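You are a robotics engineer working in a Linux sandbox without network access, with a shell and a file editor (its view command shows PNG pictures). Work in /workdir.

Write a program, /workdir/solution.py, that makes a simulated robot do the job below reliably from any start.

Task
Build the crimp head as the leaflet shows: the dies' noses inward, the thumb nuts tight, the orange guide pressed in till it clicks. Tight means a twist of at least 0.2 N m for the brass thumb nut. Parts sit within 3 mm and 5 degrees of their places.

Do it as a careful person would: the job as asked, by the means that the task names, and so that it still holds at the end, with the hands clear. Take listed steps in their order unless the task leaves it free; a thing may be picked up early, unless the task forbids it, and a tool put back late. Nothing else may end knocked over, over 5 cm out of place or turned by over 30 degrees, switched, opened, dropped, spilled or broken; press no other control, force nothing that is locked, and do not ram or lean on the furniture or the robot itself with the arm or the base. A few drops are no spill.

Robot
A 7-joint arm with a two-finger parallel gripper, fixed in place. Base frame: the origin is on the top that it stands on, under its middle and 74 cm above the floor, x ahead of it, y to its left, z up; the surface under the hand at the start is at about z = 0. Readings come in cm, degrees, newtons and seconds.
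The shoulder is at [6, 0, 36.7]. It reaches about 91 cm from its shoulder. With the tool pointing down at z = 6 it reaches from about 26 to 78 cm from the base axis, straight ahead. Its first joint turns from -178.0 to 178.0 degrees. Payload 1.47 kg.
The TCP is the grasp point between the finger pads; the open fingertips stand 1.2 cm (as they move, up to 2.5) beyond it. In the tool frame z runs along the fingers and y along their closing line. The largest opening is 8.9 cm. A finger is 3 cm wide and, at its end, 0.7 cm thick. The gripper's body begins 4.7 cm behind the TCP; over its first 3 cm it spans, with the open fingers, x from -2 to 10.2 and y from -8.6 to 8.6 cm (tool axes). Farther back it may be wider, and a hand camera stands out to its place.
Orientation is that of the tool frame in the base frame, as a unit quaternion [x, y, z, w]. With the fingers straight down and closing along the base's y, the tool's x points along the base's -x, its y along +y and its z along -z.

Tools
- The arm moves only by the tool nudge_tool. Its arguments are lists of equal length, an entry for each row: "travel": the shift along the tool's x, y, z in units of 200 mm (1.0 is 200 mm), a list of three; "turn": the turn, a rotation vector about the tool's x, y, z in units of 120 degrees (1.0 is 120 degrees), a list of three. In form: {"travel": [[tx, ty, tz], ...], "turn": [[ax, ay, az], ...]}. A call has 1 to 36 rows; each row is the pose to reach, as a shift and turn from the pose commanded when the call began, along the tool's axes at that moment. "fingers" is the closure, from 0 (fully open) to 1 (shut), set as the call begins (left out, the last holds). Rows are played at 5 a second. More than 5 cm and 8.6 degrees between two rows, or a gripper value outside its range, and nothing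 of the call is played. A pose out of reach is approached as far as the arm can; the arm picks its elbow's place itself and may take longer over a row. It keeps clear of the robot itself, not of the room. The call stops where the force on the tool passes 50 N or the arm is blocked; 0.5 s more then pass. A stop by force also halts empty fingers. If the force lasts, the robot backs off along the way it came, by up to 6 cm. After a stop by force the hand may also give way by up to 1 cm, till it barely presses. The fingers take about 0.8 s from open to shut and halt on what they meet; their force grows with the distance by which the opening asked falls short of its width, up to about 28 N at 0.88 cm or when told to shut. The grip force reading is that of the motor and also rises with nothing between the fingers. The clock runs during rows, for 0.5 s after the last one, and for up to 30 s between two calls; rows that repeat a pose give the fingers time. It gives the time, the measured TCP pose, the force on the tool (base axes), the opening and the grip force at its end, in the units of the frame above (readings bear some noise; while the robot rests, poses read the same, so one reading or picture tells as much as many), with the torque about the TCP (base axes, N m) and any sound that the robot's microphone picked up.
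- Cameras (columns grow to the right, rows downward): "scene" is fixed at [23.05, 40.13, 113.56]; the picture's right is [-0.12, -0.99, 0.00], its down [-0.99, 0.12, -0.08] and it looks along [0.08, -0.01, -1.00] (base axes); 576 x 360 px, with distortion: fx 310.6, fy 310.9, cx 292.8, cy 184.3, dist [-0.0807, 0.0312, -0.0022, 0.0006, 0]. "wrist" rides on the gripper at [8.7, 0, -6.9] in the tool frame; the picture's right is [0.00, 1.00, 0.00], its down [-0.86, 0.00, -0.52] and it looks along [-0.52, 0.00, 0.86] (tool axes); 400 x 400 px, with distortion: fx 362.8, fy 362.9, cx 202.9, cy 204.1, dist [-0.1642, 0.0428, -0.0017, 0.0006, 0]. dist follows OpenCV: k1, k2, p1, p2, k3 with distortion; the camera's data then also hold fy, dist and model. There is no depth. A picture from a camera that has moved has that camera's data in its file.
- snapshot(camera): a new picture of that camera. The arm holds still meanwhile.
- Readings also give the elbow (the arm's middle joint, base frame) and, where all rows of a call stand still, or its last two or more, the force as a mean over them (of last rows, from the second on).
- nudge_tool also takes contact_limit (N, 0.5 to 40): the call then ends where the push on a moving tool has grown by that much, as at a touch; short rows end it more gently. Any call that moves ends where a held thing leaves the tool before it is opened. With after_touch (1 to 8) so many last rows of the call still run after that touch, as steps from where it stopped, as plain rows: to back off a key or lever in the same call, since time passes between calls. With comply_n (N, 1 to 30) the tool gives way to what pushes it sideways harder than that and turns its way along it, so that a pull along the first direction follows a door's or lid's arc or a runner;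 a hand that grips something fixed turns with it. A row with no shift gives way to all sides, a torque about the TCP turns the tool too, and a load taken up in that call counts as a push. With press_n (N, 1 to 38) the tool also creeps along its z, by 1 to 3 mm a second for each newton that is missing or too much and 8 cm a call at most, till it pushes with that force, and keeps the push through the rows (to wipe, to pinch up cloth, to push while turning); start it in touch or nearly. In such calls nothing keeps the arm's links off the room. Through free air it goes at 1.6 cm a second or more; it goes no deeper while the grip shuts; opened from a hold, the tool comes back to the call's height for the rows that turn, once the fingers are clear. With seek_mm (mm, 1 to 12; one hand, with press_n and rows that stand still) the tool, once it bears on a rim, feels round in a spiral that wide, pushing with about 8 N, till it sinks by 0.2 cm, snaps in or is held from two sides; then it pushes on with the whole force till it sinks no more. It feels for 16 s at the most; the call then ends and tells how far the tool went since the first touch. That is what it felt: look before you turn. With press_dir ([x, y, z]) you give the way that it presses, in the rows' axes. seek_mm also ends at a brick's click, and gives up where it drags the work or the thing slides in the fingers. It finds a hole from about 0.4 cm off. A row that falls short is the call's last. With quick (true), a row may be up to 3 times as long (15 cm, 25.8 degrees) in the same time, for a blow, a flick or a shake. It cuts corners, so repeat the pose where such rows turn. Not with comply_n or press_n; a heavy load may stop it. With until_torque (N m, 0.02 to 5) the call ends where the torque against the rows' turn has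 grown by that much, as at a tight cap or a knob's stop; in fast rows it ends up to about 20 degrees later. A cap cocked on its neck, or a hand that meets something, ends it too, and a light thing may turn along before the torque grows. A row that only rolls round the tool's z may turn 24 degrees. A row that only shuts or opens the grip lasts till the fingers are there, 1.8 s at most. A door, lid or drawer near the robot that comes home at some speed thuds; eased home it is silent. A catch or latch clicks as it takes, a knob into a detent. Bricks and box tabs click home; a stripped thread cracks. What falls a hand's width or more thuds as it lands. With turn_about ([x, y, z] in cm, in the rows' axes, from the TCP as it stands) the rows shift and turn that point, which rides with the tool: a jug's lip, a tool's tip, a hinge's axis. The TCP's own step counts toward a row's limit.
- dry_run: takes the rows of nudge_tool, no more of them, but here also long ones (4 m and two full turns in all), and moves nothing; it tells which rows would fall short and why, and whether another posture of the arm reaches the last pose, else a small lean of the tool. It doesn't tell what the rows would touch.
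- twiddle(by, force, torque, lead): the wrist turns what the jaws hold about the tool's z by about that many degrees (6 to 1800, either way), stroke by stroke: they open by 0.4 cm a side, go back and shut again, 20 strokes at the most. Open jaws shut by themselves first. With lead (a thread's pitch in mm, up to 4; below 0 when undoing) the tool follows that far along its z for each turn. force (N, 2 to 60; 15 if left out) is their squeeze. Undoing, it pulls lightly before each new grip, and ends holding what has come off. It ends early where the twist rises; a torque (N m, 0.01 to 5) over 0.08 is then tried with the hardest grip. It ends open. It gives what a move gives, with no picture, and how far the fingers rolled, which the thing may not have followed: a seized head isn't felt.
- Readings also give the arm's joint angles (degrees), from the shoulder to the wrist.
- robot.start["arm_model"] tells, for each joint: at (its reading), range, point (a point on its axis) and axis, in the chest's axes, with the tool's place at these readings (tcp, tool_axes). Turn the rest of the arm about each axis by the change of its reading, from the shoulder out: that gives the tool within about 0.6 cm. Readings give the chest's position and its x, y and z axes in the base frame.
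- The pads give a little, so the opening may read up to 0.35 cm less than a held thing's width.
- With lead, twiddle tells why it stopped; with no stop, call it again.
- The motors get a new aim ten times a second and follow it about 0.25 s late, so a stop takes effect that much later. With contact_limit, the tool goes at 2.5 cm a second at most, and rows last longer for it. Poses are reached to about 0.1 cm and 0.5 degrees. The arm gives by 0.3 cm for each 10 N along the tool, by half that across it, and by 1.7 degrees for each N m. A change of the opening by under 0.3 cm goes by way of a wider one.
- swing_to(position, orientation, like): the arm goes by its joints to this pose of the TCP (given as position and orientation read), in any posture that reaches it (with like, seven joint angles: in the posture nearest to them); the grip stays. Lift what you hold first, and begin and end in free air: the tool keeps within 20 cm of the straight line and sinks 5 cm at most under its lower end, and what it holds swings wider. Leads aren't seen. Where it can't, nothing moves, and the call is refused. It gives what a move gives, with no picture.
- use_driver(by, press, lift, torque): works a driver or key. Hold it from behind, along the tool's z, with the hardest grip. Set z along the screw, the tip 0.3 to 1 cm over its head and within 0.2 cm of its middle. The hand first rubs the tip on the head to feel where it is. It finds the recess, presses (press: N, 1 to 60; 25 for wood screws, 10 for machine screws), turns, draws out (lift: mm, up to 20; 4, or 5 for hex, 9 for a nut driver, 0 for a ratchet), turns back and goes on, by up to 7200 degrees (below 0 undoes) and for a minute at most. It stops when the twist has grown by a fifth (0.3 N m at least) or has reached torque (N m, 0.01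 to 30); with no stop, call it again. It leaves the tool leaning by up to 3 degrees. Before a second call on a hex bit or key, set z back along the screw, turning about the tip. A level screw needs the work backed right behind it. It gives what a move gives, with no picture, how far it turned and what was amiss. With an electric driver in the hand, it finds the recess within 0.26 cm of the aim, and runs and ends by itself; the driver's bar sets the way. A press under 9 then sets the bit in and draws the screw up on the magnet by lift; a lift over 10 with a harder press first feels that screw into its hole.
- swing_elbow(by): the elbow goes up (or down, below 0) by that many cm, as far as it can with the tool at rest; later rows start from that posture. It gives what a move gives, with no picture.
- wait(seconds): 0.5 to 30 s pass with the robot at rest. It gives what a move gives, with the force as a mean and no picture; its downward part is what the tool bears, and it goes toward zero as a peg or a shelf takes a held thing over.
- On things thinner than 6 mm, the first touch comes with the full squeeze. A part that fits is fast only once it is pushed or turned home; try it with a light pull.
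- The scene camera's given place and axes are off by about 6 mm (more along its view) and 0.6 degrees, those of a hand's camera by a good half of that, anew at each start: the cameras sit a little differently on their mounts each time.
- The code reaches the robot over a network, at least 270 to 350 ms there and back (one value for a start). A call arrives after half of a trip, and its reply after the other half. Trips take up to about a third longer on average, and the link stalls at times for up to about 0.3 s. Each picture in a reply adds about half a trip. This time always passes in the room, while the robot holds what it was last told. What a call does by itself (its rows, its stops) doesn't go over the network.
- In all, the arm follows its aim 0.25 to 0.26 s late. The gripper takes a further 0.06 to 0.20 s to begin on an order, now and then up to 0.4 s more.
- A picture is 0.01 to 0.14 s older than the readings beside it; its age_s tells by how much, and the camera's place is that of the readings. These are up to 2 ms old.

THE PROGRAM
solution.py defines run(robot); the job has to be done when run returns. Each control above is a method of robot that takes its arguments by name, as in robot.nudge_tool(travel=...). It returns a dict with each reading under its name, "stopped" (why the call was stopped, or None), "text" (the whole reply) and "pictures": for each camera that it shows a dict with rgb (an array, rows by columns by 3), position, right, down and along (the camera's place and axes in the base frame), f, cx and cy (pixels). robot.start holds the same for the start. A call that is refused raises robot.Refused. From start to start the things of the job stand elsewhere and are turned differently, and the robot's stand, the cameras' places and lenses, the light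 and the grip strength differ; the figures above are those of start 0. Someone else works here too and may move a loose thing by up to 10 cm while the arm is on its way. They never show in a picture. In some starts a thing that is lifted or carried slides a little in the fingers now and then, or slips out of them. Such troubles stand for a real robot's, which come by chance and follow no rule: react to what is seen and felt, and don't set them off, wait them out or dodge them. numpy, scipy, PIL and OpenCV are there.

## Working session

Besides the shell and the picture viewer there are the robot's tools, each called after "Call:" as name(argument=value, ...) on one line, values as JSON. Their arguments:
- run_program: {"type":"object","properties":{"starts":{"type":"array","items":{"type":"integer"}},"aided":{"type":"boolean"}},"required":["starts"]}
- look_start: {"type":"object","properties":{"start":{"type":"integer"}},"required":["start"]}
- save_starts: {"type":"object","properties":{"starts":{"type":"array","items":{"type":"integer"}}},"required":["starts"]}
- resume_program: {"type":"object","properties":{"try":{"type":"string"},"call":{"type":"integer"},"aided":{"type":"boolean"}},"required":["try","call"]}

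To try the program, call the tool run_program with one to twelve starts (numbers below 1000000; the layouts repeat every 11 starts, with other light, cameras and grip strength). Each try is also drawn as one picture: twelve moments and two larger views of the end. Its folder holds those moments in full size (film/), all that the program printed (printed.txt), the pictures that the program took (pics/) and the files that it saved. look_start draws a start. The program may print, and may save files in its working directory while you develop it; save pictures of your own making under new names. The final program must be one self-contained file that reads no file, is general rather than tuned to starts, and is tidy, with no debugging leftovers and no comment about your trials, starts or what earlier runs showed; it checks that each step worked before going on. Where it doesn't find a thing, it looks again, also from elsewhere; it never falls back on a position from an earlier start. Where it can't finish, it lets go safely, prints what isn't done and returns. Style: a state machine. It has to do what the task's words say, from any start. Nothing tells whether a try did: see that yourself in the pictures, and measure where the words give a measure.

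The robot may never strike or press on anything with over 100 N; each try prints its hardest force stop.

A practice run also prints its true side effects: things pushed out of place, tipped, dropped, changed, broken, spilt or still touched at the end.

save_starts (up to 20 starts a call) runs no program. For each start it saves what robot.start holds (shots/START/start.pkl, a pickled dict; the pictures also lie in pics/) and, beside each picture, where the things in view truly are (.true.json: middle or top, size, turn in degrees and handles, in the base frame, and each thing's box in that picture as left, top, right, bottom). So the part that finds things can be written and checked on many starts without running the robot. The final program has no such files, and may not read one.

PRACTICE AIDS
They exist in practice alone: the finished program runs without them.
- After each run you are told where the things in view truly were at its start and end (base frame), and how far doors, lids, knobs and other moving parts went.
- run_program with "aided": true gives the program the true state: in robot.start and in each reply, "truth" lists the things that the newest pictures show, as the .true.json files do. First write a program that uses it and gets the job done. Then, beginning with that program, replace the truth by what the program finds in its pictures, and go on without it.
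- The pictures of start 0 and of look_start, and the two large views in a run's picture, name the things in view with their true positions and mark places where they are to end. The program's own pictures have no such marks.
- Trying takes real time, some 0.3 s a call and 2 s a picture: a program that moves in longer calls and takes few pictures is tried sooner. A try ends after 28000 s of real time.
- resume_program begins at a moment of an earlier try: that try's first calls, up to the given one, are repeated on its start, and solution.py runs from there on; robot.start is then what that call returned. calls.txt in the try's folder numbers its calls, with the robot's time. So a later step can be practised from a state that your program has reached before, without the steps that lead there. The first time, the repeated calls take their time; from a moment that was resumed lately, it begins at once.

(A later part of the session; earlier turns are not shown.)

```bash
cd /workdir && cat src/g_job.py
```

```text
# ---------------------------------------------------------------------------------- the job

TWIST, TIGHT = 0.35, 0.22       # N m: what a nut is given, and what it must then be felt to bear
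THREAD_PITCH = 1.0              # mm
# Views of the housing: the tool's yaw against the outward direction, the distance and the pitch.
CLOSE_VIEWS = [(180, 21, 83), (90, 19, 59), (-80, 21, 48), (-150, 30, 66)]
# Views of the bench: the target's reach and its azimuth against the housing's, the distance and the pitch.
WIDE_VIEWS = [(24, -24, 48, 65), (46, -22, 45, 85), (68, -14, 44, 90), (68, 14, 44, 90), (46, 22, 45, 85),
              (24, 24, 48, 65), (38, 0, 46, 72)]
OTHER_VIEWS = [(25, -45, 46, 70), (42, -8, 42, 95), (58, -8, 42, 80), (76, 0, 42, 80), (58, 12, 42, 80),
               (42, 12, 42, 95), (48, 42, 42, 80), (30, 55, 44, 75), (30, 95, 44, 75), (20, 0, 48, 55)]


class State(Enum):
    FIND_HOUSING = auto()
    CALIBRATE = auto()
    SURVEY = auto()
    CHOOSE = auto()
    APPROACH = auto()
    GRASP = auto()
    BRING = auto()
    INSERT = auto()
    START_THREAD = auto()
    TIGHTEN = auto()
    CHECK_TWIST = auto()
    CLICK_IN = auto()
    VERIFY = auto()
    BACK_OUT = auto()
    SET_DOWN = auto()
    FEEL_SEAT = auto()
    LOOK_AGAIN = auto()
    SEARCH = auto()
    SPOT_STRAY = auto()
    PINCH = auto()
    RECOVER = auto()
    INSPECT = auto()
    GIVE_UP = auto()
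    DONE = auto()


class Job:
    """The state machine. Each state is the method of its name, which returns the next state."""
    PATIENCE = 20           # how often a state may come round before one more part is in its seat

    def __init__(self, robot):
        self.robot, self.arm = robot, Arm(robot)
        self.housing = self.bench = self.world = self.planner = self.first_pictures = None
        self.pick = self.grip = self.home = self.place = None
        self.unsure = None      # the pick whose part may or may not be in its seat
        self.visits = Counter()

    def run(self):
        state = State.FIND_HOUSING
        while state is not State.DONE:
            self.visits[state] += 1
            if self.visits[state] > self.PATIENCE:
                state = State.GIVE_UP
            note('STATE', state.name)
            try:
                state = getattr(self, state.name.lower())()
            except (Blocked, Dropped) as trouble:
                note('TROUBLE', repr(trouble))
                state = State.RECOVER

    @property
    def kind(self):
        return self.pick.part.kind

    @property
    def outward(self):
        return bearing(self.housing[:3, 3] - ARM_AXIS)

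    @property
    def shortfall(self):
        """How far the held part still is above its home."""
        return (self.arm.pose @ self.grip)[2, 3] - self.pick.seat.pose[2, 3]

    # ---- getting to know the bench

    def find_housing(self):
        scene = Picture(self.robot.start['pictures']['scene'])
        housing, match = spot_housing(scene, (35, 10), 50, 0.3)
        guess = housing[:3, 3] - ARM_AXIS if match > 0.7 else 38 * spoke(bearing_of_bench(scene))
        self.arm.move(raised(self.arm.pose, max(0, 36 - self.arm.pose[2, 3])))
        for offset in (0, 30, -30, 60, -60):
            target = ARM_AXIS + carry(turn(Z, offset), guess)
            for picture in self.take([aimed_at(target, 46, bearing(guess) + offset + 180, 72)]):
                housing, match = spot_housing(picture, target, 25, 0.2)
                note('housing', match, housing[:3, 3])
                if match > 0.6:
                    self.housing, picture.grey = housing, white_balance([picture], housing)
                    self.bench = Bench([picture], housing, [(HOUSING, housing)])
                    return State.CALIBRATE
        return State.GIVE_UP

    def calibrate(self):
        deck, again = self.housing[:3, 3] + DECK * Z, 12 * (self.visits[State.CALIBRATE] - 1) % 36
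        sides = [[aimed_at(deck, distance, self.outward + side * (yaw + again), pitch) for yaw, distance, pitch in CLOSE_VIEWS]
                 for side in (1, -1)]
        note('sides', [np.round([self.bench.danger(view) for view in views], 2) for views in sides])
        pictures = self.take(min(sides, key=lambda views: sum(map(self.bench.danger, views))))
        if len(pictures) < 3:
            return State.CALIBRATE
        self.arm.bias += self.arm.pose[:3, 3] - pictures[-1].tool[:3, 3]
        housing, mount_error, share = calibrate(pictures, deck)
        note('CAL', housing[:3, 3], share, self.arm.bias)
        self.arm.rise()
        if share < 0.75:
            return State.FIND_HOUSING
        self.housing = orient_housing(pictures, housing)
        self.arm.mount_error, self.arm.grey = mount_error, white_balance(pictures, self.housing)
        self.world = World(self.housing)
        return State.SURVEY

    def survey(self):
        pictures = self.first_pictures = self.take_wide(WIDE_VIEWS)
        self.world.update(pictures, ARM_AXIS, 100, any_rest=False)
        self.bench = Bench(pictures, self.housing, self.world.head() + [part.body for part in self.world.loose])
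        self.planner = Planner(self.arm.kinematics, self.world, self.bench)
        return State.CHOOSE

    def take(self, views):
        """Pictures from those of the views that are in reach."""
        pictures = []
        for view in views:
            if self.arm.kinematics.posture(view) is not None:
                self.arm.swing(view)
                pictures.append(self.arm.look())
        return pictures

    def take_wide(self, views):
        self.arm.rise()
        self.arm.open_to(OPEN)
        return self.take([aimed_at(ARM_AXIS + reach * spoke(self.outward + aside), distance, self.outward + aside + 180, pitch)
                          for reach, aside, distance, pitch in views])

    def take_close(self, target, distance, count):
        """Pictures of the target from several sides."""
        pictures = []
        self.arm.rise()
        self.arm.open_to(OPEN)
        for view in self.planner.views(target, distance, count):
            self.go_to(view)
            pictures.append(self.arm.look())
        return pictures

    def go_to(self, tool, height=Arm.OVERHEAD):
        self.arm.travel(tool, self.bench.danger(tool) > 0.2, height)

    # ---- fetching a part

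    def is_sure(self, part):
        return part.match > 0.62 and self.planner.doubts(part.middle) < 2

    def is_free(self, point):
        """Whether the point is off the leaflet, whose print shows parts too, and off the furniture."""
        return self.bench.at(self.bench.hazard, point) < 0.8

    def choose(self):
        seats = self.world.open_seats
        if not seats:
            return State.INSPECT
        parts = [part for part in sorted(self.world.loose, key=lambda part: -part.match)
                 if part.kind is seats[0].kind and self.is_free(part.middle)]
        searches = self.visits[State.SEARCH] + self.visits[State.SPOT_STRAY]
        further = State.SPOT_STRAY if searches % 2 else State.SEARCH
        if sum(map(self.is_sure, parts)) < len(seats):
            if self.unsure:
                return State.FEEL_SEAT
            if searches < 2 + self.visits[State.APPROACH]:
                return further
        self.pick = self.planner.pick(parts[:len(seats)]) or self.planner.pick(parts[len(seats):])
        return State.APPROACH if self.pick else further if searches < 10 else State.GIVE_UP

    def approach(self):
        """Goes to just over the part, and plans anew from how it is seen to lie there."""
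        pick, self.place, self.unsure = self.pick, self.pick.part.middle, None
        note('pick', pick)
        doubts = self.planner.doubts(self.place)
        self.planner.failed.append(pick.tool)
        self.go_to(pick.hover)
        self.arm.open_to(max(pick.opening, 5))
        self.world.loose.remove(pick.part)
        part = follow(self.arm.look(), pick.part, self.world.bodies())
        note('followed', part and part.middle)
        if part is None and doubts % 3 < 2:
            return State.LOOK_AGAIN
        self.planner.failed.pop()
        self.world.loose.append(part or pick.part)
        self.pick = self.planner.pick(self.world.loose[-1:], near=pick.tool)
        if not self.pick:
            return State.LOOK_AGAIN
        return State.GRASP if self.arm.is_at(self.pick.hover, 2.5, 20) else State.APPROACH

    def grasp(self):
        pick, arm = self.pick, self.arm
        arm.open_to(pick.opening)
        if arm.feel_to(pick.hover, backed(pick.tool, HOVER), pick.tool):
            arm.settle(pick.tool, 0.08)
        if arm.is_at(pick.tool, 0.3, 3) and arm.close_on(pick.width) and (self.measure_grip() or not pick.seat):
            self.world.loose.remove(pick.part)
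            return State.BRING if pick.seat else State.SET_DOWN
        note('missed', arm.width, (inverse(pick.tool) @ arm.pose)[:3, 3])
        self.planner.failed.append(pick.tool)
        self.world.loose.remove(pick.part)
        self.let_go(pick.opening)
        return State.LOOK_AGAIN

    def measure_grip(self):
        """Sees where the part, still on the bench, has come to lie between the pads. Tells whether it is there."""
        picture = self.arm.look()
        pose = picture.tool @ self.pick.grip
        pose = raised(pose, self.kind.foot(self.pick.part.pose) - self.kind.foot(pose))
        pose, share = refine([picture], self.kind, pose, [0.4, 0.1, 0, 0, 0, 5 * (self.kind is COVER)],
                             reach=0.3, axes=turn(Z, heading(picture.tool)))
        self.grip = inverse(picture.tool) @ pose if share > 0.35 else self.pick.grip
        note('grip', share, self.grip[:3, 3] - self.pick.grip[:3, 3], self.arm.width)
        return share > 0.35

    def has_slid(self):
        """Looks at the held part; where it has moved between the pads, takes that as its grip."""
        picture = self.arm.look()
        expected = picture.tool @ self.grip
        _, stay = refine([picture], self.kind, expected, np.zeros(6))
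        pose, share = refine([picture], self.kind, expected, [0.6, 0, 0.6, 0, 12, 0], reach=0.4, axes=picture.tool)
        note('slid', stay, share, (inverse(picture.tool) @ pose)[:3, 3] - self.grip[:3, 3], angle_between(pose, expected))
        if share < stay + 0.15 or stay > 0.33 and angle_between(pose, expected) < 7:
            return share < 0.3
        self.grip = inverse(picture.tool) @ pose
        return True

    def bring(self):
        seat = self.pick.seat
        self.home = self.planner.home(seat, self.grip)
        if self.home is None:
            return State.SET_DOWN
        self.arm.follow_route(self.planner.route(self.kind, self.grip, self.arm.pose, raised(self.home, seat.rim + 0.8)))
        self.unsure = self.pick
        return State.SET_DOWN if self.visits[State.BRING] % 5 and self.has_slid() else State.INSERT

    def set_down(self):
        """Stands the held part on a free spot of the bench, to take it anew from there."""
        arm, pick, self.unsure = self.arm, self.pick, None
        swung = rotation_vector(self.grip @ inverse(pick.grip))[1]
        tools = (self.planner.parking(pick, self.grip, lean, arm.pose[:3, 3] * [1, 1, 0])
                 for lean in (np.clip(pick.end_lean + swung, LEANS[0], LEANS[-1]), pick.end_lean, pick.lean))
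        tool = next((tool for tool in tools if tool is not None), None)
        if tool is None:
            return State.GIVE_UP
        note('park', tool[:3, 3], wrist_roll(tool), lean_of(tool))
        self.planner.failed.append(tool)
        arm.follow_route(self.planner.route(self.kind, self.grip, arm.pose, tool))
        self.has_slid()
        tool = self.planner.landed(pick, self.grip, tool)
        if arm.feel_to(raised(tool, 0.6)):
            arm.feel_to(raised(tool, -0.8), limit=3, step=0.15)
        pose = arm.pose @ self.grip
        note('down', self.kind.foot(pose) - self.world.level, tilt(pose), arm.reading['joint angles'])
        if arm.pose[2, 3] > tool[2, 3] + 1.0 and self.visits[State.SET_DOWN] % 3:
            return State.SET_DOWN
        self.planner.failed.pop()
        self.place = carry(pose, self.kind.middle)
        self.let_go(pick.opening)
        if tilt(pose) > 12:
            return State.LOOK_AGAIN
        pose = self.kind.resting(turn(Z, heading(pose)), np.r_[self.place[:2], self.world.level])
        self.world.loose.append(Part(self.kind, pose, 1.0))
        return State.CHOOSE

    def let_go(self, opening):
        self.arm.open_to(opening)
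        self.arm.move(backed(self.arm.pose, HOVER), hover_over(self.arm.pose), step=1.5)

    # ---- fitting it

    def insert(self):
        arm, seat = self.arm, self.pick.seat
        over = raised(self.home, seat.rim + 0.25)
        if arm.feel_to(over, step=0.4):
            arm.settle(over, 0.03)
        note('over', self.shortfall, (inverse(self.home) @ arm.pose)[:3, 3])
        if self.shortfall > seat.rim + 0.6:
            return State.BACK_OUT
        arm.press(5, comply_n=2)
        note('pressed', self.shortfall, (inverse(self.home) @ arm.pose)[:3, 3], angle_between(self.home, arm.pose))
        if self.shortfall > seat.rim - 0.2:
            arm.press(8, seek_mm=2.5)
            note('sought', self.shortfall, (inverse(self.home) @ arm.pose)[:3, 3])
        if self.shortfall > seat.rim - 0.2:
            return State.BACK_OUT
        if self.kind is NUT:
            return State.START_THREAD
        if self.kind is GUIDE:
            return State.CLICK_IN
        if self.shortfall > 0.12:
            arm.press(9, comply_n=2)
            note('pressed more', self.shortfall, (inverse(self.home) @ arm.pose)[:3, 3])
        return State.VERIFY if self.shortfall < (0.7 if self.kind is COVER else 0.3) else State.BACK_OUT

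    def back_out(self):
        if not self.arm.feel_to(raised(self.arm.pose, max(0.8, self.pick.seat.rim + 0.8 - self.shortfall)), limit=15):
            return State.START_THREAD if self.kind is NUT else State.INSERT
        return State.BRING if self.visits[State.BACK_OUT] % 2 else State.SET_DOWN

    def start_thread(self):
        """Gives the nut half a turn, and tries with a light pull whether it has caught."""
        arm = self.arm
        arm.play([arm.pose @ turn(Z, angle) for angle in range(15, 181, 15)], press_n=6, comply_n=2, until_torque=TWIST)
        note('turned', self.shortfall, (inverse(self.home) @ arm.pose)[:3, 3])
        arm.play([raised(arm.pose, 0.5)] * 4)
        note('pulled', self.shortfall, arm.reading['wrist_force'], arm.reading.get('mean force'))
        return State.TIGHTEN if arm.reading['wrist_force'][2] < -2.5 else State.BACK_OUT

    def twist_nut(self, **how):
        """Turns the nut on its stud, from a wrist wound back. Tells why that stopped, if it did."""
        tips = carry(self.pick.seat.pose, 0.7 * Z)
        tool = backed(shift(tips) @ pointing_down(bearing(tips - ARM_AXIS) + 240), fingertip(NUT.width))
        self.arm.open_to(NUT.width + 1.2)
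        self.arm.move(tool)
        self.arm.settle(tool, 0.1)
        self.arm.call(self.robot.twiddle, **how)
        note('twiddled', self.shortfall, self.arm.reading.get('fingers rolled'), self.arm.reading['stopped'])
        return self.arm.reading['stopped'] or ''

    def tighten(self):
        why = self.twist_nut(by=1800, lead=THREAD_PITCH, torque=TWIST)
        if 'nothing' in why:
            return State.RECOVER
        return State.CHECK_TWIST if 'torque asked for' in why or self.visits[State.TIGHTEN] > 4 else State.TIGHTEN

    def check_twist(self):
        return State.VERIFY if 'torque asked for' in self.twist_nut(by=90, torque=TIGHT) else State.TIGHTEN

    def click_in(self):
        for force in (10, 15, 20):
            if self.arm.has_heard('snap'):
                break
            self.arm.press(force, rows=8)
            note('clicking', force, self.shortfall)
        return State.VERIFY if self.arm.has_heard('snap') else State.BACK_OUT

    def verify(self):
        arm, seat = self.arm, self.pick.seat
        arm.open_to(max(arm.width, self.kind.width + 0.45))
        arm.move(raised(arm.pose, HOVER), step=1.2)
        arm.open_to(6.5)
        self.place = seat.pose[:3, 3]
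        seat.filled = (self.sits(seat, [arm.look()]) or self.sits(seat, self.take_close(self.place, 20, 2))
                       or self.visits[State.FEEL_SEAT] > 0)
        if not seat.filled:
            return State.FEEL_SEAT
        self.unsure = None
        self.visits.clear()
        self.planner.failed.clear()
        return State.CHOOSE

    def sits(self, seat, pictures):
        """Whether the pictures show the part home in its seat."""
        pose, share = refine(pictures, seat.kind, seat.pose, [0, 0, 0.5, 0, 0, 0], self.world.head(but=seat), reach=0.2)
        note('sits', seat.kind.name, share, pose[2, 3] - seat.pose[2, 3])
        return share > 0.35 and abs(pose[2, 3] - seat.pose[2, 3]) < 0.2

    # ---- troubles

    def feel_seat(self):
        """Shuts the fingers where the last part should sit; if it is there, fits it anew."""
        arm, self.pick, self.unsure = self.arm, self.unsure, None
        self.place, opening, over = self.home[:3, 3], self.kind.width + 0.55, raised(self.home, 2)
        self.go_to(raised(self.home, HOVER + 1))
        arm.open_to(opening)
        for stop in (over, self.home):
            if arm.feel_to(stop):
                arm.settle(stop, 0.05)
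        note('felt', (inverse(self.home) @ arm.pose)[:3, 3])
        if not (arm.is_at(self.home, 0.5, 3) and arm.close_on(self.kind.width)):
            self.let_go(opening)
            return State.LOOK_AGAIN
        self.unsure = self.pick
        if self.kind is NUT:
            return State.START_THREAD
        arm.press(20 if self.kind is GUIDE else 9, comply_n=2)
        return State.VERIFY

    def look_again(self):
        """Looks from several sides round the place where a part was missed or lost."""
        target = np.r_[self.place[:2], self.world.level]
        self.world.update(self.take_close(target, 32, 3), target, 16)
        return State.CHOOSE

    def search(self):
        self.world.update(self.take_wide(WIDE_VIEWS if self.visits[State.SEARCH] % 2 else OTHER_VIEWS), ARM_AXIS, 100)
        return State.CHOOSE

    def spot_stray(self):
        """Looks for a part that has not come to lie on the bare bench, but on or against something."""
        kind = self.world.open_seats[0].kind
        known = [seat for seat in self.world.seats if seat.filled] + list(filter(self.is_sure, self.world.loose))
        points = spot_strays(self.take_wide(WIDE_VIEWS), self.first_pictures, kind,
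                             [(thing.kind.solids, thing.pose) for thing in known if thing.kind.colour == kind.colour])
        note('strays', points)
        for point in filter(self.is_free, points):
            self.world.loose = [part for part in self.world.loose if part in known or not part.near(point, 4)]
            self.pick = self.planner.pinch(kind, point)
            if self.pick:
                return State.PINCH
        return State.CHOOSE

    def pinch(self):
        """Feels down round the stray part and takes it as it comes."""
        pick, arm, self.place = self.pick, self.arm, self.pick.part.middle
        note('pick', pick, pick.opening, pick.tips)
        self.planner.failed.append(pick.tool)
        self.go_to(backed(pick.hover, 1.5))
        arm.open_to(pick.opening)
        if not arm.feel_to(backed(pick.tool, HOVER), pick.tool, limit=3, step=0.25):
            arm.move(backed(arm.pose, 0.2))
        note('pinch', (inverse(pick.tool) @ arm.pose)[:3, 3])
        if arm.is_at(pick.tool, 2, 5) and arm.close_on(pick.width, 2.4):
            self.grip = inverse(arm.pose) @ pick.part.pose
            if arm.feel_to(raised(arm.pose, 2), limit=8):
                return State.SET_DOWN
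        note('missed', arm.width)
        self.let_go(pick.opening)
        return State.LOOK_AGAIN

    def recover(self):
        """After a drop or an unforeseen stop: gets the hand clear, then looks at what has happened."""
        arm = self.arm
        self.place = carry(arm.pose, fingertip(arm.width) * Z)
        if not arm.feel_to(raised(arm.pose, 3), limit=15) and self.unsure:
            self.let_go(self.kind.width + 0.7)
        if self.planner is None:
            return State.FIND_HOUSING
        return State.SET_DOWN if arm.holding else State.LOOK_AGAIN

    # ---- the end

    def inspect(self):
        pictures = self.take_close(self.housing[:3, 3] + STUD_TOP * Z, 22, 2)
        self.arm.rise()
        for seat in self.world.seats:
            if seat.kind in (COVER, NUT, GUIDE) and not self.sits(seat, pictures):
                print(f'The {seat.kind.name} does not look right in its seat.')
        print('The crimp head is built.')
        return State.DONE

    def give_up(self):
        try:
            if self.arm.holding:
                self.set_down()
            if self.arm.holding:
                self.arm.feel_to(self.planner.landed(self.pick, self.grip, self.arm.pose), step=0.25)
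                self.let_go(self.pick.opening)
            self.arm.rise()
        except (Blocked, Dropped):
            print('The hand could not be taken clear.')
        missing = Counter(seat.kind.name for seat in self.world.seats if not seat.filled) if self.world else {}
        print('Not done:', ', '.join(f'{count} x {name}' for name, count in missing.items()) or 'the housing was not found')
        return State.DONE


def run(robot):
    Job(robot).run()
```

```bash
cd /workdir && cat src/a_base.py src/b_picture.py
```

```text
"""Builds the crimp head in the leaflet's order: bush, dies, cover, thumb nuts, guide.

Lengths are in cm and angles in degrees. A pose is a 4 x 4 matrix. A part's own frame has its
origin in the middle of its foot and z up; a die's nose points along its -x.
"""
from collections import Counter
from dataclasses import dataclass, replace
from enum import Enum, auto
from functools import cached_property, lru_cache
from itertools import combinations, product

import cv2
import numpy as np
from scipy import ndimage
from scipy.spatial.transform import Rotation

# ---------------------------------------------------------------------------------- poses

X, Y, Z = np.eye(3)


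def shift(*offset):
    pose = np.eye(4)
    pose[:3, 3] = np.ravel(offset)
    return pose


def turn(axis, angle):
    x, y, z = axis
    cross = np.array([[0, -z, y], [z, 0, -x], [-y, x, 0]])
    pose = np.eye(4)
    pose[:3, :3] += np.sin(np.radians(angle)) * cross + (1 - np.cos(np.radians(angle))) * cross @ cross
    return pose


def twist(values):
    """The pose of a shift (first three values) and a rotation vector (last three)."""
    angle = np.linalg.norm(values[3:])
    return shift(values[:3]) @ turn(np.divide(values[3:], angle) if angle else Z, angle)


def frame(position, axes):
    pose = shift(position)
    pose[:3, :3] = Rotation.from_matrix(axes).as_matrix()
    return pose


def inverse(pose):
    back = np.eye(4)
    back[:3, :3] = pose[:3, :3].T
    back[:3, 3] = -pose[:3, 3] @ pose[:3, :3]
    return back


def carry(pose, points):
    return np.asarray(points) @ pose[:3, :3].T + pose[:3, 3]


def rotation_vector(pose):
    return Rotation.from_matrix(pose[:3, :3]).as_rotvec(degrees=True)


def wrap(angle, period=360):
    return (angle + period / 2) % period - period / 2


def bearing(vector):
    return np.degrees(np.arctan2(vector[1], vector[0]))


def heading(pose):
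    """The turn about the vertical, read from the pose's y axis, which a lean leaves level."""
    return wrap(bearing(pose[:3, 1]) - 90)


def tilt(pose):
    return np.degrees(np.arccos(np.clip(pose[2, 2], -1, 1)))


def lean_of(tool):
    return -np.degrees(np.arcsin(tool[2, 0]))


def spoke(angle):
    angle = np.radians(angle)
    return np.stack([np.cos(angle), np.sin(angle), np.zeros_like(angle)], -1)


def gap(a, b):
    """The level distance between two poses."""
    return np.linalg.norm(a[:2, 3] - b[:2, 3])


def angle_between(a, b):
    return np.linalg.norm(rotation_vector(inverse(a) @ b))


def raised(pose, by):
    return shift(0, 0, by) @ pose


def backed(tool, by):
    return tool @ shift(0, 0, -by)


def pointing_down(yaw, lean=0.0):
    """The tool's attitude with its camera on the side opposite to yaw; a positive lean lowers the camera."""
    return turn(Z, yaw) @ turn(Y, 180 - lean)


# ---------------------------------------------------------------------------------- shapes

class Prism:
    """A convex outline drawn out along z."""

    def __init__(self, outline, low, high, radius=None):
        self.outline = np.array(outline, float)
        self.low, self.high, self.radius = low, high, radius
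        sides = np.roll(self.outline, -1, 0) - self.outline
        normals = np.c_[sides[:, 1], -sides[:, 0], np.zeros(len(sides))]
        normals /= np.linalg.norm(normals, axis=1)[:, None]
        self.normals = np.vstack([normals, Z, -Z])
        self.offsets = np.r_[(normals[:, :2] * self.outline).sum(1), high, -low]
        self.corners = np.vstack([np.c_[self.outline, np.full(len(sides), z)] for z in (low, high)])

    def distance(self, points):
        if self.radius:
            aside = np.linalg.norm(points[:, :2] - self.outline.mean(0), axis=1) - self.radius
            return np.maximum(aside, np.maximum(points[:, 2] - self.high, self.low - points[:, 2]))
        return (points @ self.normals.T - self.offsets).max(-1)

    def hides(self, points, eye, margin):
        """Which points the prism, grown by margin, hides from the eye."""
        outside = points @ self.normals.T - self.offsets - margin
        rate = (eye - points) @ self.normals.T
        cut = -outside / np.where(abs(rate) < 1e-9, 1e-9, rate)
        return np.where(rate < 0, cut, 0).max(1).clip(0) < np.where(rate >= 0, cut, 1).min(1).clip(None, 1)

    def edges(self, eye, spacing):
        """Points on the edges and, for a drum, on its outline as the eye sees it, with their tangents."""
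        lines, points, tangents = [], [], []
        if self.radius:
            middle = self.corners.mean(0) * [1, 1, 0]
            for height in (self.low, self.high):
                rim, along = circle(self.radius, middle + height * Z, spacing)
                points.append(rim)
                tangents.append(along)
            away = max(np.linalg.norm((eye - middle)[:2]), self.radius)
            grazing = bearing(eye - middle) + np.degrees(np.arccos(self.radius / away)) * np.array([-1, 1])
            lines = [(foot + self.low * Z, foot + self.high * Z) for foot in middle + self.radius * spoke(grazing)]
        else:
            below, above = np.split(self.corners, 2)
            lines = [*zip(below, above), *zip(below, np.roll(below, 1, 0)), *zip(above, np.roll(above, 1, 0))]
        for first, last in lines:
            length = np.linalg.norm(last - first)
            count = max(1, round(length / spacing))
            points.append(first + (np.arange(count)[:, None] + 0.5) / count * (last - first))
            tangents.append(np.tile((last - first) / length, (count, 1)))
        return np.vstack(points), np.vstack(tangents)


def circle(radius, centre, spacing):
    """Points on a level circle, and their tangents."""
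    angles = np.linspace(0, 360, int(np.clip(2 * np.pi * radius / spacing, 16, 90)), endpoint=False)
    return centre + radius * spoke(angles), spoke(angles + 90)


def box(x0, x1, y0, y1, low, high):
    return Prism([(x0, y0), (x1, y0), (x1, y1), (x0, y1)], low, high)


def drum(radius, low, high, centre=(0, 0)):
    return Prism(radius * spoke(np.arange(0, 360, 11.25))[:, :2] + centre, low, high, radius)


# The housing, in a frame on the bench under its middle with x along a slot.
DECK = 3.33
POCKET_FLOOR = 2.2
SLOT_INNER, SLOT_OUTER, SLOT_HALF_WIDTH = 1.55, 4.285, 0.67
BORE_RADIUS, DECK_RADIUS = 1.05, 6.4
SHOULDER, STUD_TOP = 5.7, 7.22
STUDS = 5.2 * spoke(np.array([30.0, 150.0, 270.0]))
SLOT_ANGLES = np.arange(0.0, 360.0, 60.0)
HOUSING = ([box(-7.5, 7.5, -7.5, 7.5, 0, 0.6), drum(DECK_RADIUS, 0.6, DECK)]
           + [drum(0.55, DECK, SHOULDER, stud[:2]) for stud in STUDS]
           + [drum(0.3, SHOULDER, STUD_TOP, stud[:2]) for stud in STUDS])


@dataclass(eq=False)
class Kind:
    """A sort of loose part."""
    name: str
    colour: str
    solids: list
    rings: list             # (radius, centre) of the round edges on its end faces
    rests: list             # the attitudes in which it can lie
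    width: float            # between the pads
    hold: tuple             # where the fingertips go when it is taken to its seat
    waists: tuple           # the heights at which it can be held when it is only moved or turned over
    symmetry: float = 0     # after how many degrees about z it looks the same; 0 if it is round

    @cached_property
    def corners(self):
        return np.vstack([solid.corners for solid in self.solids])

    @cached_property
    def middle(self):
        return (self.corners.min(0) + self.corners.max(0)) / 2

    @cached_property
    def radius(self):
        return np.linalg.norm(self.corners - self.middle, axis=1).max()

    def foot(self, pose):
        """The height of its lowest point."""
        return carry(pose, self.corners)[:, 2].min()

    def resting(self, attitude, place):
        """Its pose in this attitude, with its middle over the place and its lowest point at the place's height."""
        pose = frame(np.zeros(3), attitude[:3, :3]) @ shift(-self.middle)
        return shift(np.array(place) - self.foot(pose) * Z) @ pose


UPRIGHT, ON_SIDE, ON_HEAD = np.eye(4), turn(X, 90), turn(X, 180)
NOSE = Prism([(-1.2, -0.6), (-1.2, 0.6), (-1.65, 0.6), (-2.4, 0.2), (-2.4, -0.2), (-1.65, -0.6)], 2.4, 3.4)
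BUSH_TOP, COVER_TOP, BOSS_TOP, SPIGOT = 2.26, 0.6, 2.18, 0.97
COVER_HOLES = 5.2 * spoke(np.array([90.0, 210.0, 330.0]))
BUSH = Kind('bush', 'brass', [drum(0.98, 0, BUSH_TOP)], [(0.59, BUSH_TOP * Z)], [UPRIGHT, ON_SIDE],
            width=2.0, hold=(0, 0, 1.35), waists=(1.15, 0.6, 1.7))
DIE = Kind('die', 'steel', [box(-1.2, 1.2, -0.6, 0.6, 0, 3.4), NOSE], [],
           [UPRIGHT, ON_SIDE, turn(X, -90), ON_HEAD, turn(Y, 90), turn(Y, -63.4)],
           width=1.2, hold=(0.45, 0, 2.12), waists=(1.8, 1.1, 2.5), symmetry=360)
COVER = Kind('cover', 'blue', [drum(6.4, 0, COVER_TOP), drum(1.35, COVER_TOP, BOSS_TOP)],
             [(0.79, BOSS_TOP * Z)] + [(0.35, hole + COVER_TOP * Z) for hole in COVER_HOLES], [UPRIGHT],
             width=2.8, hold=(0, 0, 0.8), waists=(1.6,), symmetry=120)
NUT = Kind('thumb nut', 'brass', [drum(1.27, 0.71, 1.52), drum(0.71, 0, 0.71)],
           [(0.33, 1.6 * Z), (0.6, 1.6 * Z), (0.33, 0 * Z)], [UPRIGHT, ON_SIDE, ON_HEAD, turn(X, 45)],
           width=2.5, hold=(0, 0, 0.35), waists=(1.05, 0.8, 1.3))
GUIDE = Kind('guide', 'orange', [drum(1.1, SPIGOT, 2.37), drum(0.68, 0, SPIGOT)], [(0.9, 2.37 * Z), (0.38, 0 * Z)],
             [UPRIGHT, ON_SIDE, ON_HEAD, turn(X, 67)], width=2.2, hold=(0, 0, 1.2), waists=(1.65, 1.3, 2.0))
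KINDS = [BUSH, DIE, COVER, NUT, GUIDE]

# The robot's own stand and camera pole, in the base frame.
STAND = [box(-14, 14.3, -13.5, 21.3, 6.5, 10.3), drum(11.0, 0, 6.5), drum(4.8, 10, 120, (-10, 17)),
         drum(7.0, 10, 45, (6, 0))]
ARM_AXIS = np.array([6.0, 0.0, 0.0])

# The gripper, in the tool frame.
OPEN = 8.89
CAMERA_MOUNT = shift(8.665, 0, -6.925) @ turn(Y, -31.1) @ turn(Z, 90)
PALM = [box(-2, 2, -6.2, 6.2, -7.7, -4.7), box(-3.8, 3.8, -6.2, 6.2, -15, -7.7), box(-5, 5, -5, 5, -30, -15),
        box(2, 7, -1, 1, -14, -7.5), box(7, 12, -2, 2, -12, -6)]
HALF_FINGER = 1.5


def fingertip(width):
    """How far beyond the TCP the fingers end: their links swing forward as they close."""
    return np.sqrt(5.5 ** 2 - (width / 2 - 0.89) ** 2) - 3.0


def finger_shapes(width):
    tip, pad = fingertip(width), width / 2
    steps = [(1.5, 0.0, 0.68, 3.8, 0.0), (1.0, 0.6, 1.35, 3.8, 1.15), (1.6, 0.0, 2.0, 5.0, 3.6),
             (1.6, 0.0, 3.6, 7.5, 5.0)]
    return [box(-half, half, *sorted([side * (pad + inner), side * (pad + outer)]), tip - far, tip - near)
            for side in (-1, 1) for half, inner, outer, far, near in steps]


@lru_cache
def hand(width):
    """The hand's shapes at this opening, and points along their edges."""
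    shapes = finger_shapes(width) + PALM
    return shapes, np.vstack([shape.corners for shape in shapes] + [shape.edges(None, 1.2)[0] for shape in shapes])


def clearance(shapes, points, pose, bodies):
    """About the least distance from the shapes, which the points outline, to the bodies (pairs of solids and pose)."""
    least = 9.0
    for solids, place in bodies:
        local = carry(inverse(place) @ pose, points)
        for solid in solids:
            distance = solid.distance(local).min()
            if distance < 5:
                corners = carry(inverse(pose) @ place, solid.corners)
                least = min(least, distance, *(shape.distance(corners).min() for shape in shapes))
    return least


# ---------------------------------------------------------------------------------- pictures

class Picture:
    """A picture with its camera; a wrist picture also knows the tool's pose and the opening."""

    def __init__(self, data, width=None, mount_error=np.eye(4), grey=(0, 0)):
        self.rgb = np.asarray(data['rgb'], np.float32)
        self.size = self.rgb.shape[:2]
        self.focal = np.array([data['f'], data.get('fy', data['f'])])
        self.centre = np.array([data['cx'], data['cy']])
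        self.distortion = np.array(data.get('dist', np.zeros(5)), float)
        self.given = frame(data['position'], np.c_[data['right'], data['down'], data['along']])
        self.tool = self.given @ inverse(CAMERA_MOUNT)
        self.width = width
        self.camera = self.given @ mount_error
        self.grey = grey

    @property
    def eye(self):
        return self.camera[:3, 3]

    def project(self, points):
        local = (np.asarray(points) - self.eye) @ self.camera[:3, :3]
        depth = np.maximum(local[..., 2], 1e-3)
        x, y = (local[..., 0] / depth).clip(-1.6, 1.6), (local[..., 1] / depth).clip(-1.6, 1.6)
        k1, k2, p1, p2, k3 = self.distortion
        r = x * x + y * y
        near = np.minimum(r, 1.4)
        radial = 1 + near * (k1 + near * (k2 + near * k3))
        return np.stack([x * radial + 2 * p1 * x * y + p2 * (r + 2 * x * x),
                         y * radial + 2 * p2 * x * y + p1 * (r + 2 * y * y)], -1) * self.focal + self.centre

    def ray(self, pixel):
        flat = cv2.undistortPoints(((pixel - self.centre) / self.focal).reshape(1, 1, 2), np.eye(3), self.distortion)
        ray = self.camera[:3, :3] @ np.r_[flat.ravel(), 1]
        return ray / np.linalg.norm(ray)

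    def on_level(self, pixel, height):
        """The point at that height which the pixel shows."""
        ray = self.ray(pixel)
        return self.eye + ray * (height - self.eye[2]) / min(ray[2], -0.05)

    def scale_at(self, point):
        """Pixels to the cm."""
        return self.focal[0] / np.linalg.norm(point - self.eye)

    def shows(self, point, margin=0):
        pixel = self.project(point)
        return bool(self.within(pixel, margin)) and not self.fingers[int(pixel[1]), int(pixel[0])]

    def within(self, pixels, margin=0):
        return ((pixels >= margin) & (pixels <= np.array(self.size[::-1]) - 1 - margin)).all(-1)

    def sample(self, layer, points, outside=0.0):
        pixels = self.project(points)
        values = ndimage.map_coordinates(layer, [pixels[..., 1], pixels[..., 0]], order=1, output=np.float32)
        return np.where(self.within(pixels), values, outside).astype(np.float32)

    def cover_of(self, shapes, pose, grow=0):
        """The pixels that these shapes cover."""
        mask = np.zeros(self.size, np.uint8)
        for shape in shapes:
            corners = carry(pose, shape.corners)
            ahead = (corners - self.eye) @ self.camera[:3, 2] > 1
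            if ahead.sum() > 2:
                hull = cv2.convexHull(np.int32(16 * self.project(corners[ahead])))
                cv2.fillConvexPoly(mask, hull, 1, shift=4)
        return cv2.dilate(mask, disc(grow)) > 0

    @cached_property
    def fingers(self):
        if self.width is None:
            return np.zeros(self.size, bool)
        return self.cover_of(finger_shapes(self.width), self.tool, grow=3)

    @cached_property
    def light(self):
        return cv2.GaussianBlur(self.rgb.mean(2), (0, 0), 0.7)

    @cached_property
    def chroma(self):
        """Red and blue against green, as logarithms."""
        logs = np.log(cv2.GaussianBlur(self.rgb, (0, 0), 0.9) + 6)
        return logs[..., [0, 2]] - logs[..., [1]]

    @cached_property
    def greenness(self):
        red, blue = self.chroma[..., 0], self.chroma[..., 1]
        return np.where((red < 0) & (blue < 0.02), -(red + blue) / 2, 0)

    @cached_property
    def logs(self):
        return list(np.log(self.rgb + 20).transpose(2, 0, 1))

    @cached_property
    def colours(self):
        """How much each pixel looks like each material, from 0 to 1."""
        red, blue = self.chroma[..., 0] - self.grey[0], self.chroma[..., 1] - self.grey[1]
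        orange = ramp(red + 0.33 * blue, 0.1, 0.24)
        glint = ramp(self.light, 200, 230) * ramp(blue, -0.03, -0.1)
        brass = np.maximum(ramp(red - blue, 0.08, 0.3), glint) * (1 - orange)
        paint = ramp(blue, 0.15, 0.35)
        plain = (1 - paint) * (1 - orange) * (1 - brass)
        green = weights = plain * ramp(red, -0.05, -0.16) * ramp(blue, 0.03, -0.03) * ~self.fingers
        for _ in range(3):
            shade = self.light / local_mean(self.light, weights ** 2)
            weights = green * ramp(shade, 0.45, 0.7)
        pallor = red / np.minimum(local_mean(red, weights ** 2), -0.08)
        layers = {'bench': weights * ramp(red, -0.09, -0.16), 'brass': brass, 'orange': orange, 'blue': paint,
                  'steel': plain * np.maximum(ramp(shade, 0.66, 0.46), ramp(pallor, 0.62, 0.3)),
                  'greenish': ramp(red, -0.04, -0.1) * (1 - paint), 'bright': ramp(shade, 0.5, 0.9)}
        return {name: layer.astype(np.float32) for name, layer in layers.items()}


def local_mean(layer, weights):
    small = cv2.resize(np.dstack([layer * weights, weights]), None, fx=0.25, fy=0.25, interpolation=cv2.INTER_AREA)
    small = cv2.GaussianBlur(small, (0, 0), 6) + 1e-3 * small.mean((0, 1)) + 1e-9
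    return cv2.resize(small[..., 0] / small[..., 1], layer.shape[::-1])


def disc(radius):
    return cv2.getStructuringElement(cv2.MORPH_ELLIPSE, (2 * radius + 1,) * 2)


def ramp(values, zero, one):
    return np.clip((values - zero) / (one - zero), 0, 1)


def level_grid(centre, reach, step, height):
    offsets = np.arange(-reach, reach + step / 2, step)
    xs, ys = np.meshgrid(centre[0] + offsets, centre[1] + offsets)
    return np.dstack([xs, ys, np.full_like(xs, height)])


def find_edges(picture, layers, points, tangents, reach, lighter=None):
    """Looks across each tangent for the picture's edge near its point; with lighter, for a rise in that direction.

    Gives the pixels found, the unit normals and the edges' strengths.
    """
    pixels = picture.project(points)
    along = picture.project(points + 0.01 * tangents) - pixels
    along /= np.linalg.norm(along, axis=1)[:, None] + 1e-12
    normals = np.c_[-along[:, 1], along[:, 0]]
    if lighter is not None:
        normals *= np.where(((picture.project(points + 0.01 * lighter) - pixels) * normals).sum(1) < 0, -1, 1)[:, None]
    steps = np.arange(-reach - 1, reach + 1.01, 0.25)
    spots = (pixels[:, None, None] + normals[:, None, None] * steps[:, None, None]
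             + along[:, None, None] * np.array([-1.0, 0.0, 1.0])[:, None])
    profiles = np.stack([ndimage.map_coordinates(layer, [spots[..., 1], spots[..., 0]], order=1, mode='nearest').mean(2)
                         for layer in layers], -1)
    slopes = profiles[:, 6:] - profiles[:, :-6]
    slopes = np.linalg.norm(slopes, axis=2) if lighter is None else slopes[..., 0]
    steps = steps[3:-3]
    before, here, after = slopes[:, :-2], slopes[:, 1:-1], slopes[:, 2:]
    peaks = np.where((here >= before) & (here > after), here, 0)
    rows, best = np.arange(len(points)), (peaks * (1 - 0.5 * (steps[1:-1] / (reach + 0.5)) ** 2)).argmax(1)
    before, here, after = before[rows, best], here[rows, best], after[rows, best]
    offsets = steps[best + 1] + 0.25 * np.clip((before - after) / (2 * (before - 2 * here + after) - 1e-9), -1, 1)
    strengths = np.where(picture.within(pixels, reach + 2), peaks[rows, best], 0)
    return pixels + normals * offsets[:, None], normals, strengths


def solve(misses, values, spreads, scale):
    """Robust least squares of misses(values) in pixels; the values are held near zero by their spreads."""
    values = np.array(values, float)
    for _ in range(4):
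        errors = misses(values)
        slopes = np.stack([(misses(values + 1e-3 * unit) - errors) / 1e-3 for unit in np.eye(len(values))], 1)
        weights = 1 / (1 + (errors / scale) ** 2)
        prior = 1 / np.square(spreads)
        values -= np.linalg.solve(slopes.T @ (slopes * weights[:, None]) + np.diag(prior),
                                  slopes.T @ (errors * weights) + prior * values)
    return values


# ---------------------------------------------------------------------------------- the housing

def deck_pattern(points):
    """1 where the housing's deck is solid, 0 in its slots and its bore."""
    solid = np.linalg.norm(points[..., :2], axis=-1) > BORE_RADIUS
    for angle in SLOT_ANGLES:
        out, side = points @ spoke(angle), points @ spoke(angle + 90)
        solid &= ~((out > SLOT_INNER) & (out < SLOT_OUTER) & (abs(side) < SLOT_HALF_WIDTH))
    return solid.astype(np.float32)


def spot_housing(picture, centre, reach, step, on_green=True):
    """The pose (its turn only up to 60 degrees) and the match of the best star of slots on green."""
    ground = level_grid(centre, reach + 5, step, DECK)
    light = picture.sample(picture.light, ground) + np.indices(ground.shape[:2], np.float32).sum(0) % 2 * 2
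    patch = level_grid((0, 0), 4.8, step, 0)
    half = len(patch) // 2
    green = picture.sample(ramp(picture.greenness, 0.06, 0.16), ground * [1, 1, 0])
    radii = np.linalg.norm(level_grid((0, 0), 14, step, 0), axis=2)
    ring = ((radii > 11) & (radii < 14)).astype(np.float32)
    on_bench = ramp(cv2.filter2D(green, -1, ring / ring.sum()), 0.1, 0.3)[half:-half, half:-half] if on_green else 1
    best = (None, 0)
    for yaw in np.arange(0, 60, 3):
        pattern = cv2.GaussianBlur(deck_pattern(carry(turn(Z, -yaw), patch)), (0, 0), 0.25 / step)
        match = cv2.matchTemplate(light, pattern, cv2.TM_CCOEFF_NORMED) * on_bench
        row, column = np.unravel_index(match.argmax(), match.shape)
        if match.max() > best[1]:
            best = (shift(*ground[row + half, column + half, :2], 0) @ turn(Z, yaw), match.max())
    return best


def bearing_of_bench(picture):
    """The direction from the arm in which the picture shows the green bench."""
    ground = level_grid(ARM_AXIS, 75, 2, 0).reshape(-1, 3)
    green = (picture.sample(picture.greenness, ground) > 0.16) & (abs(reach_of(ground) - 50) < 25)
    return bearing(np.median(ground[green], axis=0) - ARM_AXIS) if green.any() else 0


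def deck_edges():
    """Points on the rims of the slots and the bore, with the directions toward the lighter deck."""
    points, outward = [], []
    for angle in SLOT_ANGLES:
        out, side = spoke(angle), spoke(angle + 90)
        for sign in (-1, 1):
            for radius in np.linspace(SLOT_INNER + 0.3, SLOT_OUTER - 0.3, 8):
                points.append(radius * out + sign * SLOT_HALF_WIDTH * side)
                outward.append(sign * side)
            for across in np.linspace(-0.45, 0.45, 4):
                points.append((SLOT_OUTER if sign > 0 else SLOT_INNER) * out + across * side)
                outward.append(sign * out)
    for radius, sign, count in ((BORE_RADIUS, 1, 24), (DECK_RADIUS, -1, 72)):
        rays = spoke(np.linspace(0, 360, count, endpoint=False))
        points.extend(radius * rays)
        outward.extend(sign * rays)
    return np.array(points) + DECK * Z, np.array(outward)


def calibrate(pictures, near):
    """Fits the housing's pose and the wrist camera's mounting error to the deck's edges in all pictures.

    Gives both, and the share of the edges that were found where the fit puts them.
    """
    sightings = [spot_housing(picture, near, 3.5, 0.1, on_green=False)[0] for picture in pictures]
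    middles = [picture.project(carry(pose, DECK * Z)) for picture, pose in zip(pictures, sightings)]
    housing, spreads = sightings[0], [9, 9, 0.3, 20, 1, 1, 0.5, 1, 1, 1]
    points, outward = deck_edges()
    layers = [[(picture.light / 255) ** 2.2] for picture in pictures]

    def place(values):
        for picture in pictures:
            picture.camera = picture.given @ twist(values[4:])
        return housing @ shift(values[:3]) @ turn(Z, values[3])

    def misses(values):
        world = carry(place(values), points)
        return np.concatenate([((picture.project(world[seen]) - pixels[seen]) * normals[seen]).sum(1)
                               for picture, (pixels, normals, seen) in zip(pictures, found)])

    def rough_misses(values):
        middle = carry(place(values), DECK * Z)
        return np.ravel([picture.project(middle) - pixel for picture, pixel in zip(pictures, middles)])

    values = solve(rough_misses, np.zeros(10), np.divide(spreads, 3), 20)
    for reach in (9, 9, 6, 4, 3, 2):
        pose = place(values)
        hints = outward @ pose[:3, :3].T
        found = []
        for picture, layer in zip(pictures, layers):
            pixels, normals, strengths = find_edges(picture, layer, carry(pose, points), np.cross(hints, Z), reach, hints)
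            found.append((pixels, normals, strengths > 0.25 * np.median(strengths)))
        values = solve(misses, values, spreads, reach / 6)
    share = (abs(misses(values)) < 0.7).sum() / (len(points) * len(pictures))
    return place(values), twist(values[4:]), share


def orient_housing(pictures, housing):
    """Of the six turns that the slots allow, the one at which the studs and the square plate match too."""
    def stud_contrast(pose):
        spots = (STUDS[:, None, None] + 0.4 * spoke(np.arange(0.0, 360, 45))[:, None]
                 + np.linspace(DECK + 0.3, SHOULDER, 5)[:, None] * Z)
        return sum(np.std(picture.sample(picture.light, carry(pose, stud)))
                   for picture in pictures for stud in spots if picture.within(picture.project(carry(pose, stud))).all())

    def plate_green(pose):
        corners = np.vstack([radius * spoke(np.array([45.0, 135, 225, 315])) for radius in (8.3, 8.8, 9.3)]) + 0.6 * Z
        return sum(picture.sample(picture.greenness, carry(pose, corners)).sum() for picture in pictures)

    housing = max((housing @ turn(Z, angle) for angle in (0, 60)), key=stud_contrast)
    return min((housing @ turn(Z, angle) for angle in (0, 120, 240)), key=plate_green)


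def white_balance(pictures, housing):
    """The chroma of the grey deck."""
    ring = carry(housing, circle(5.6, DECK * Z, 0.5)[0])
    return [np.median([picture.sample(picture.chroma[..., channel], ring) for picture in pictures]) for channel in (0, 1)]
```

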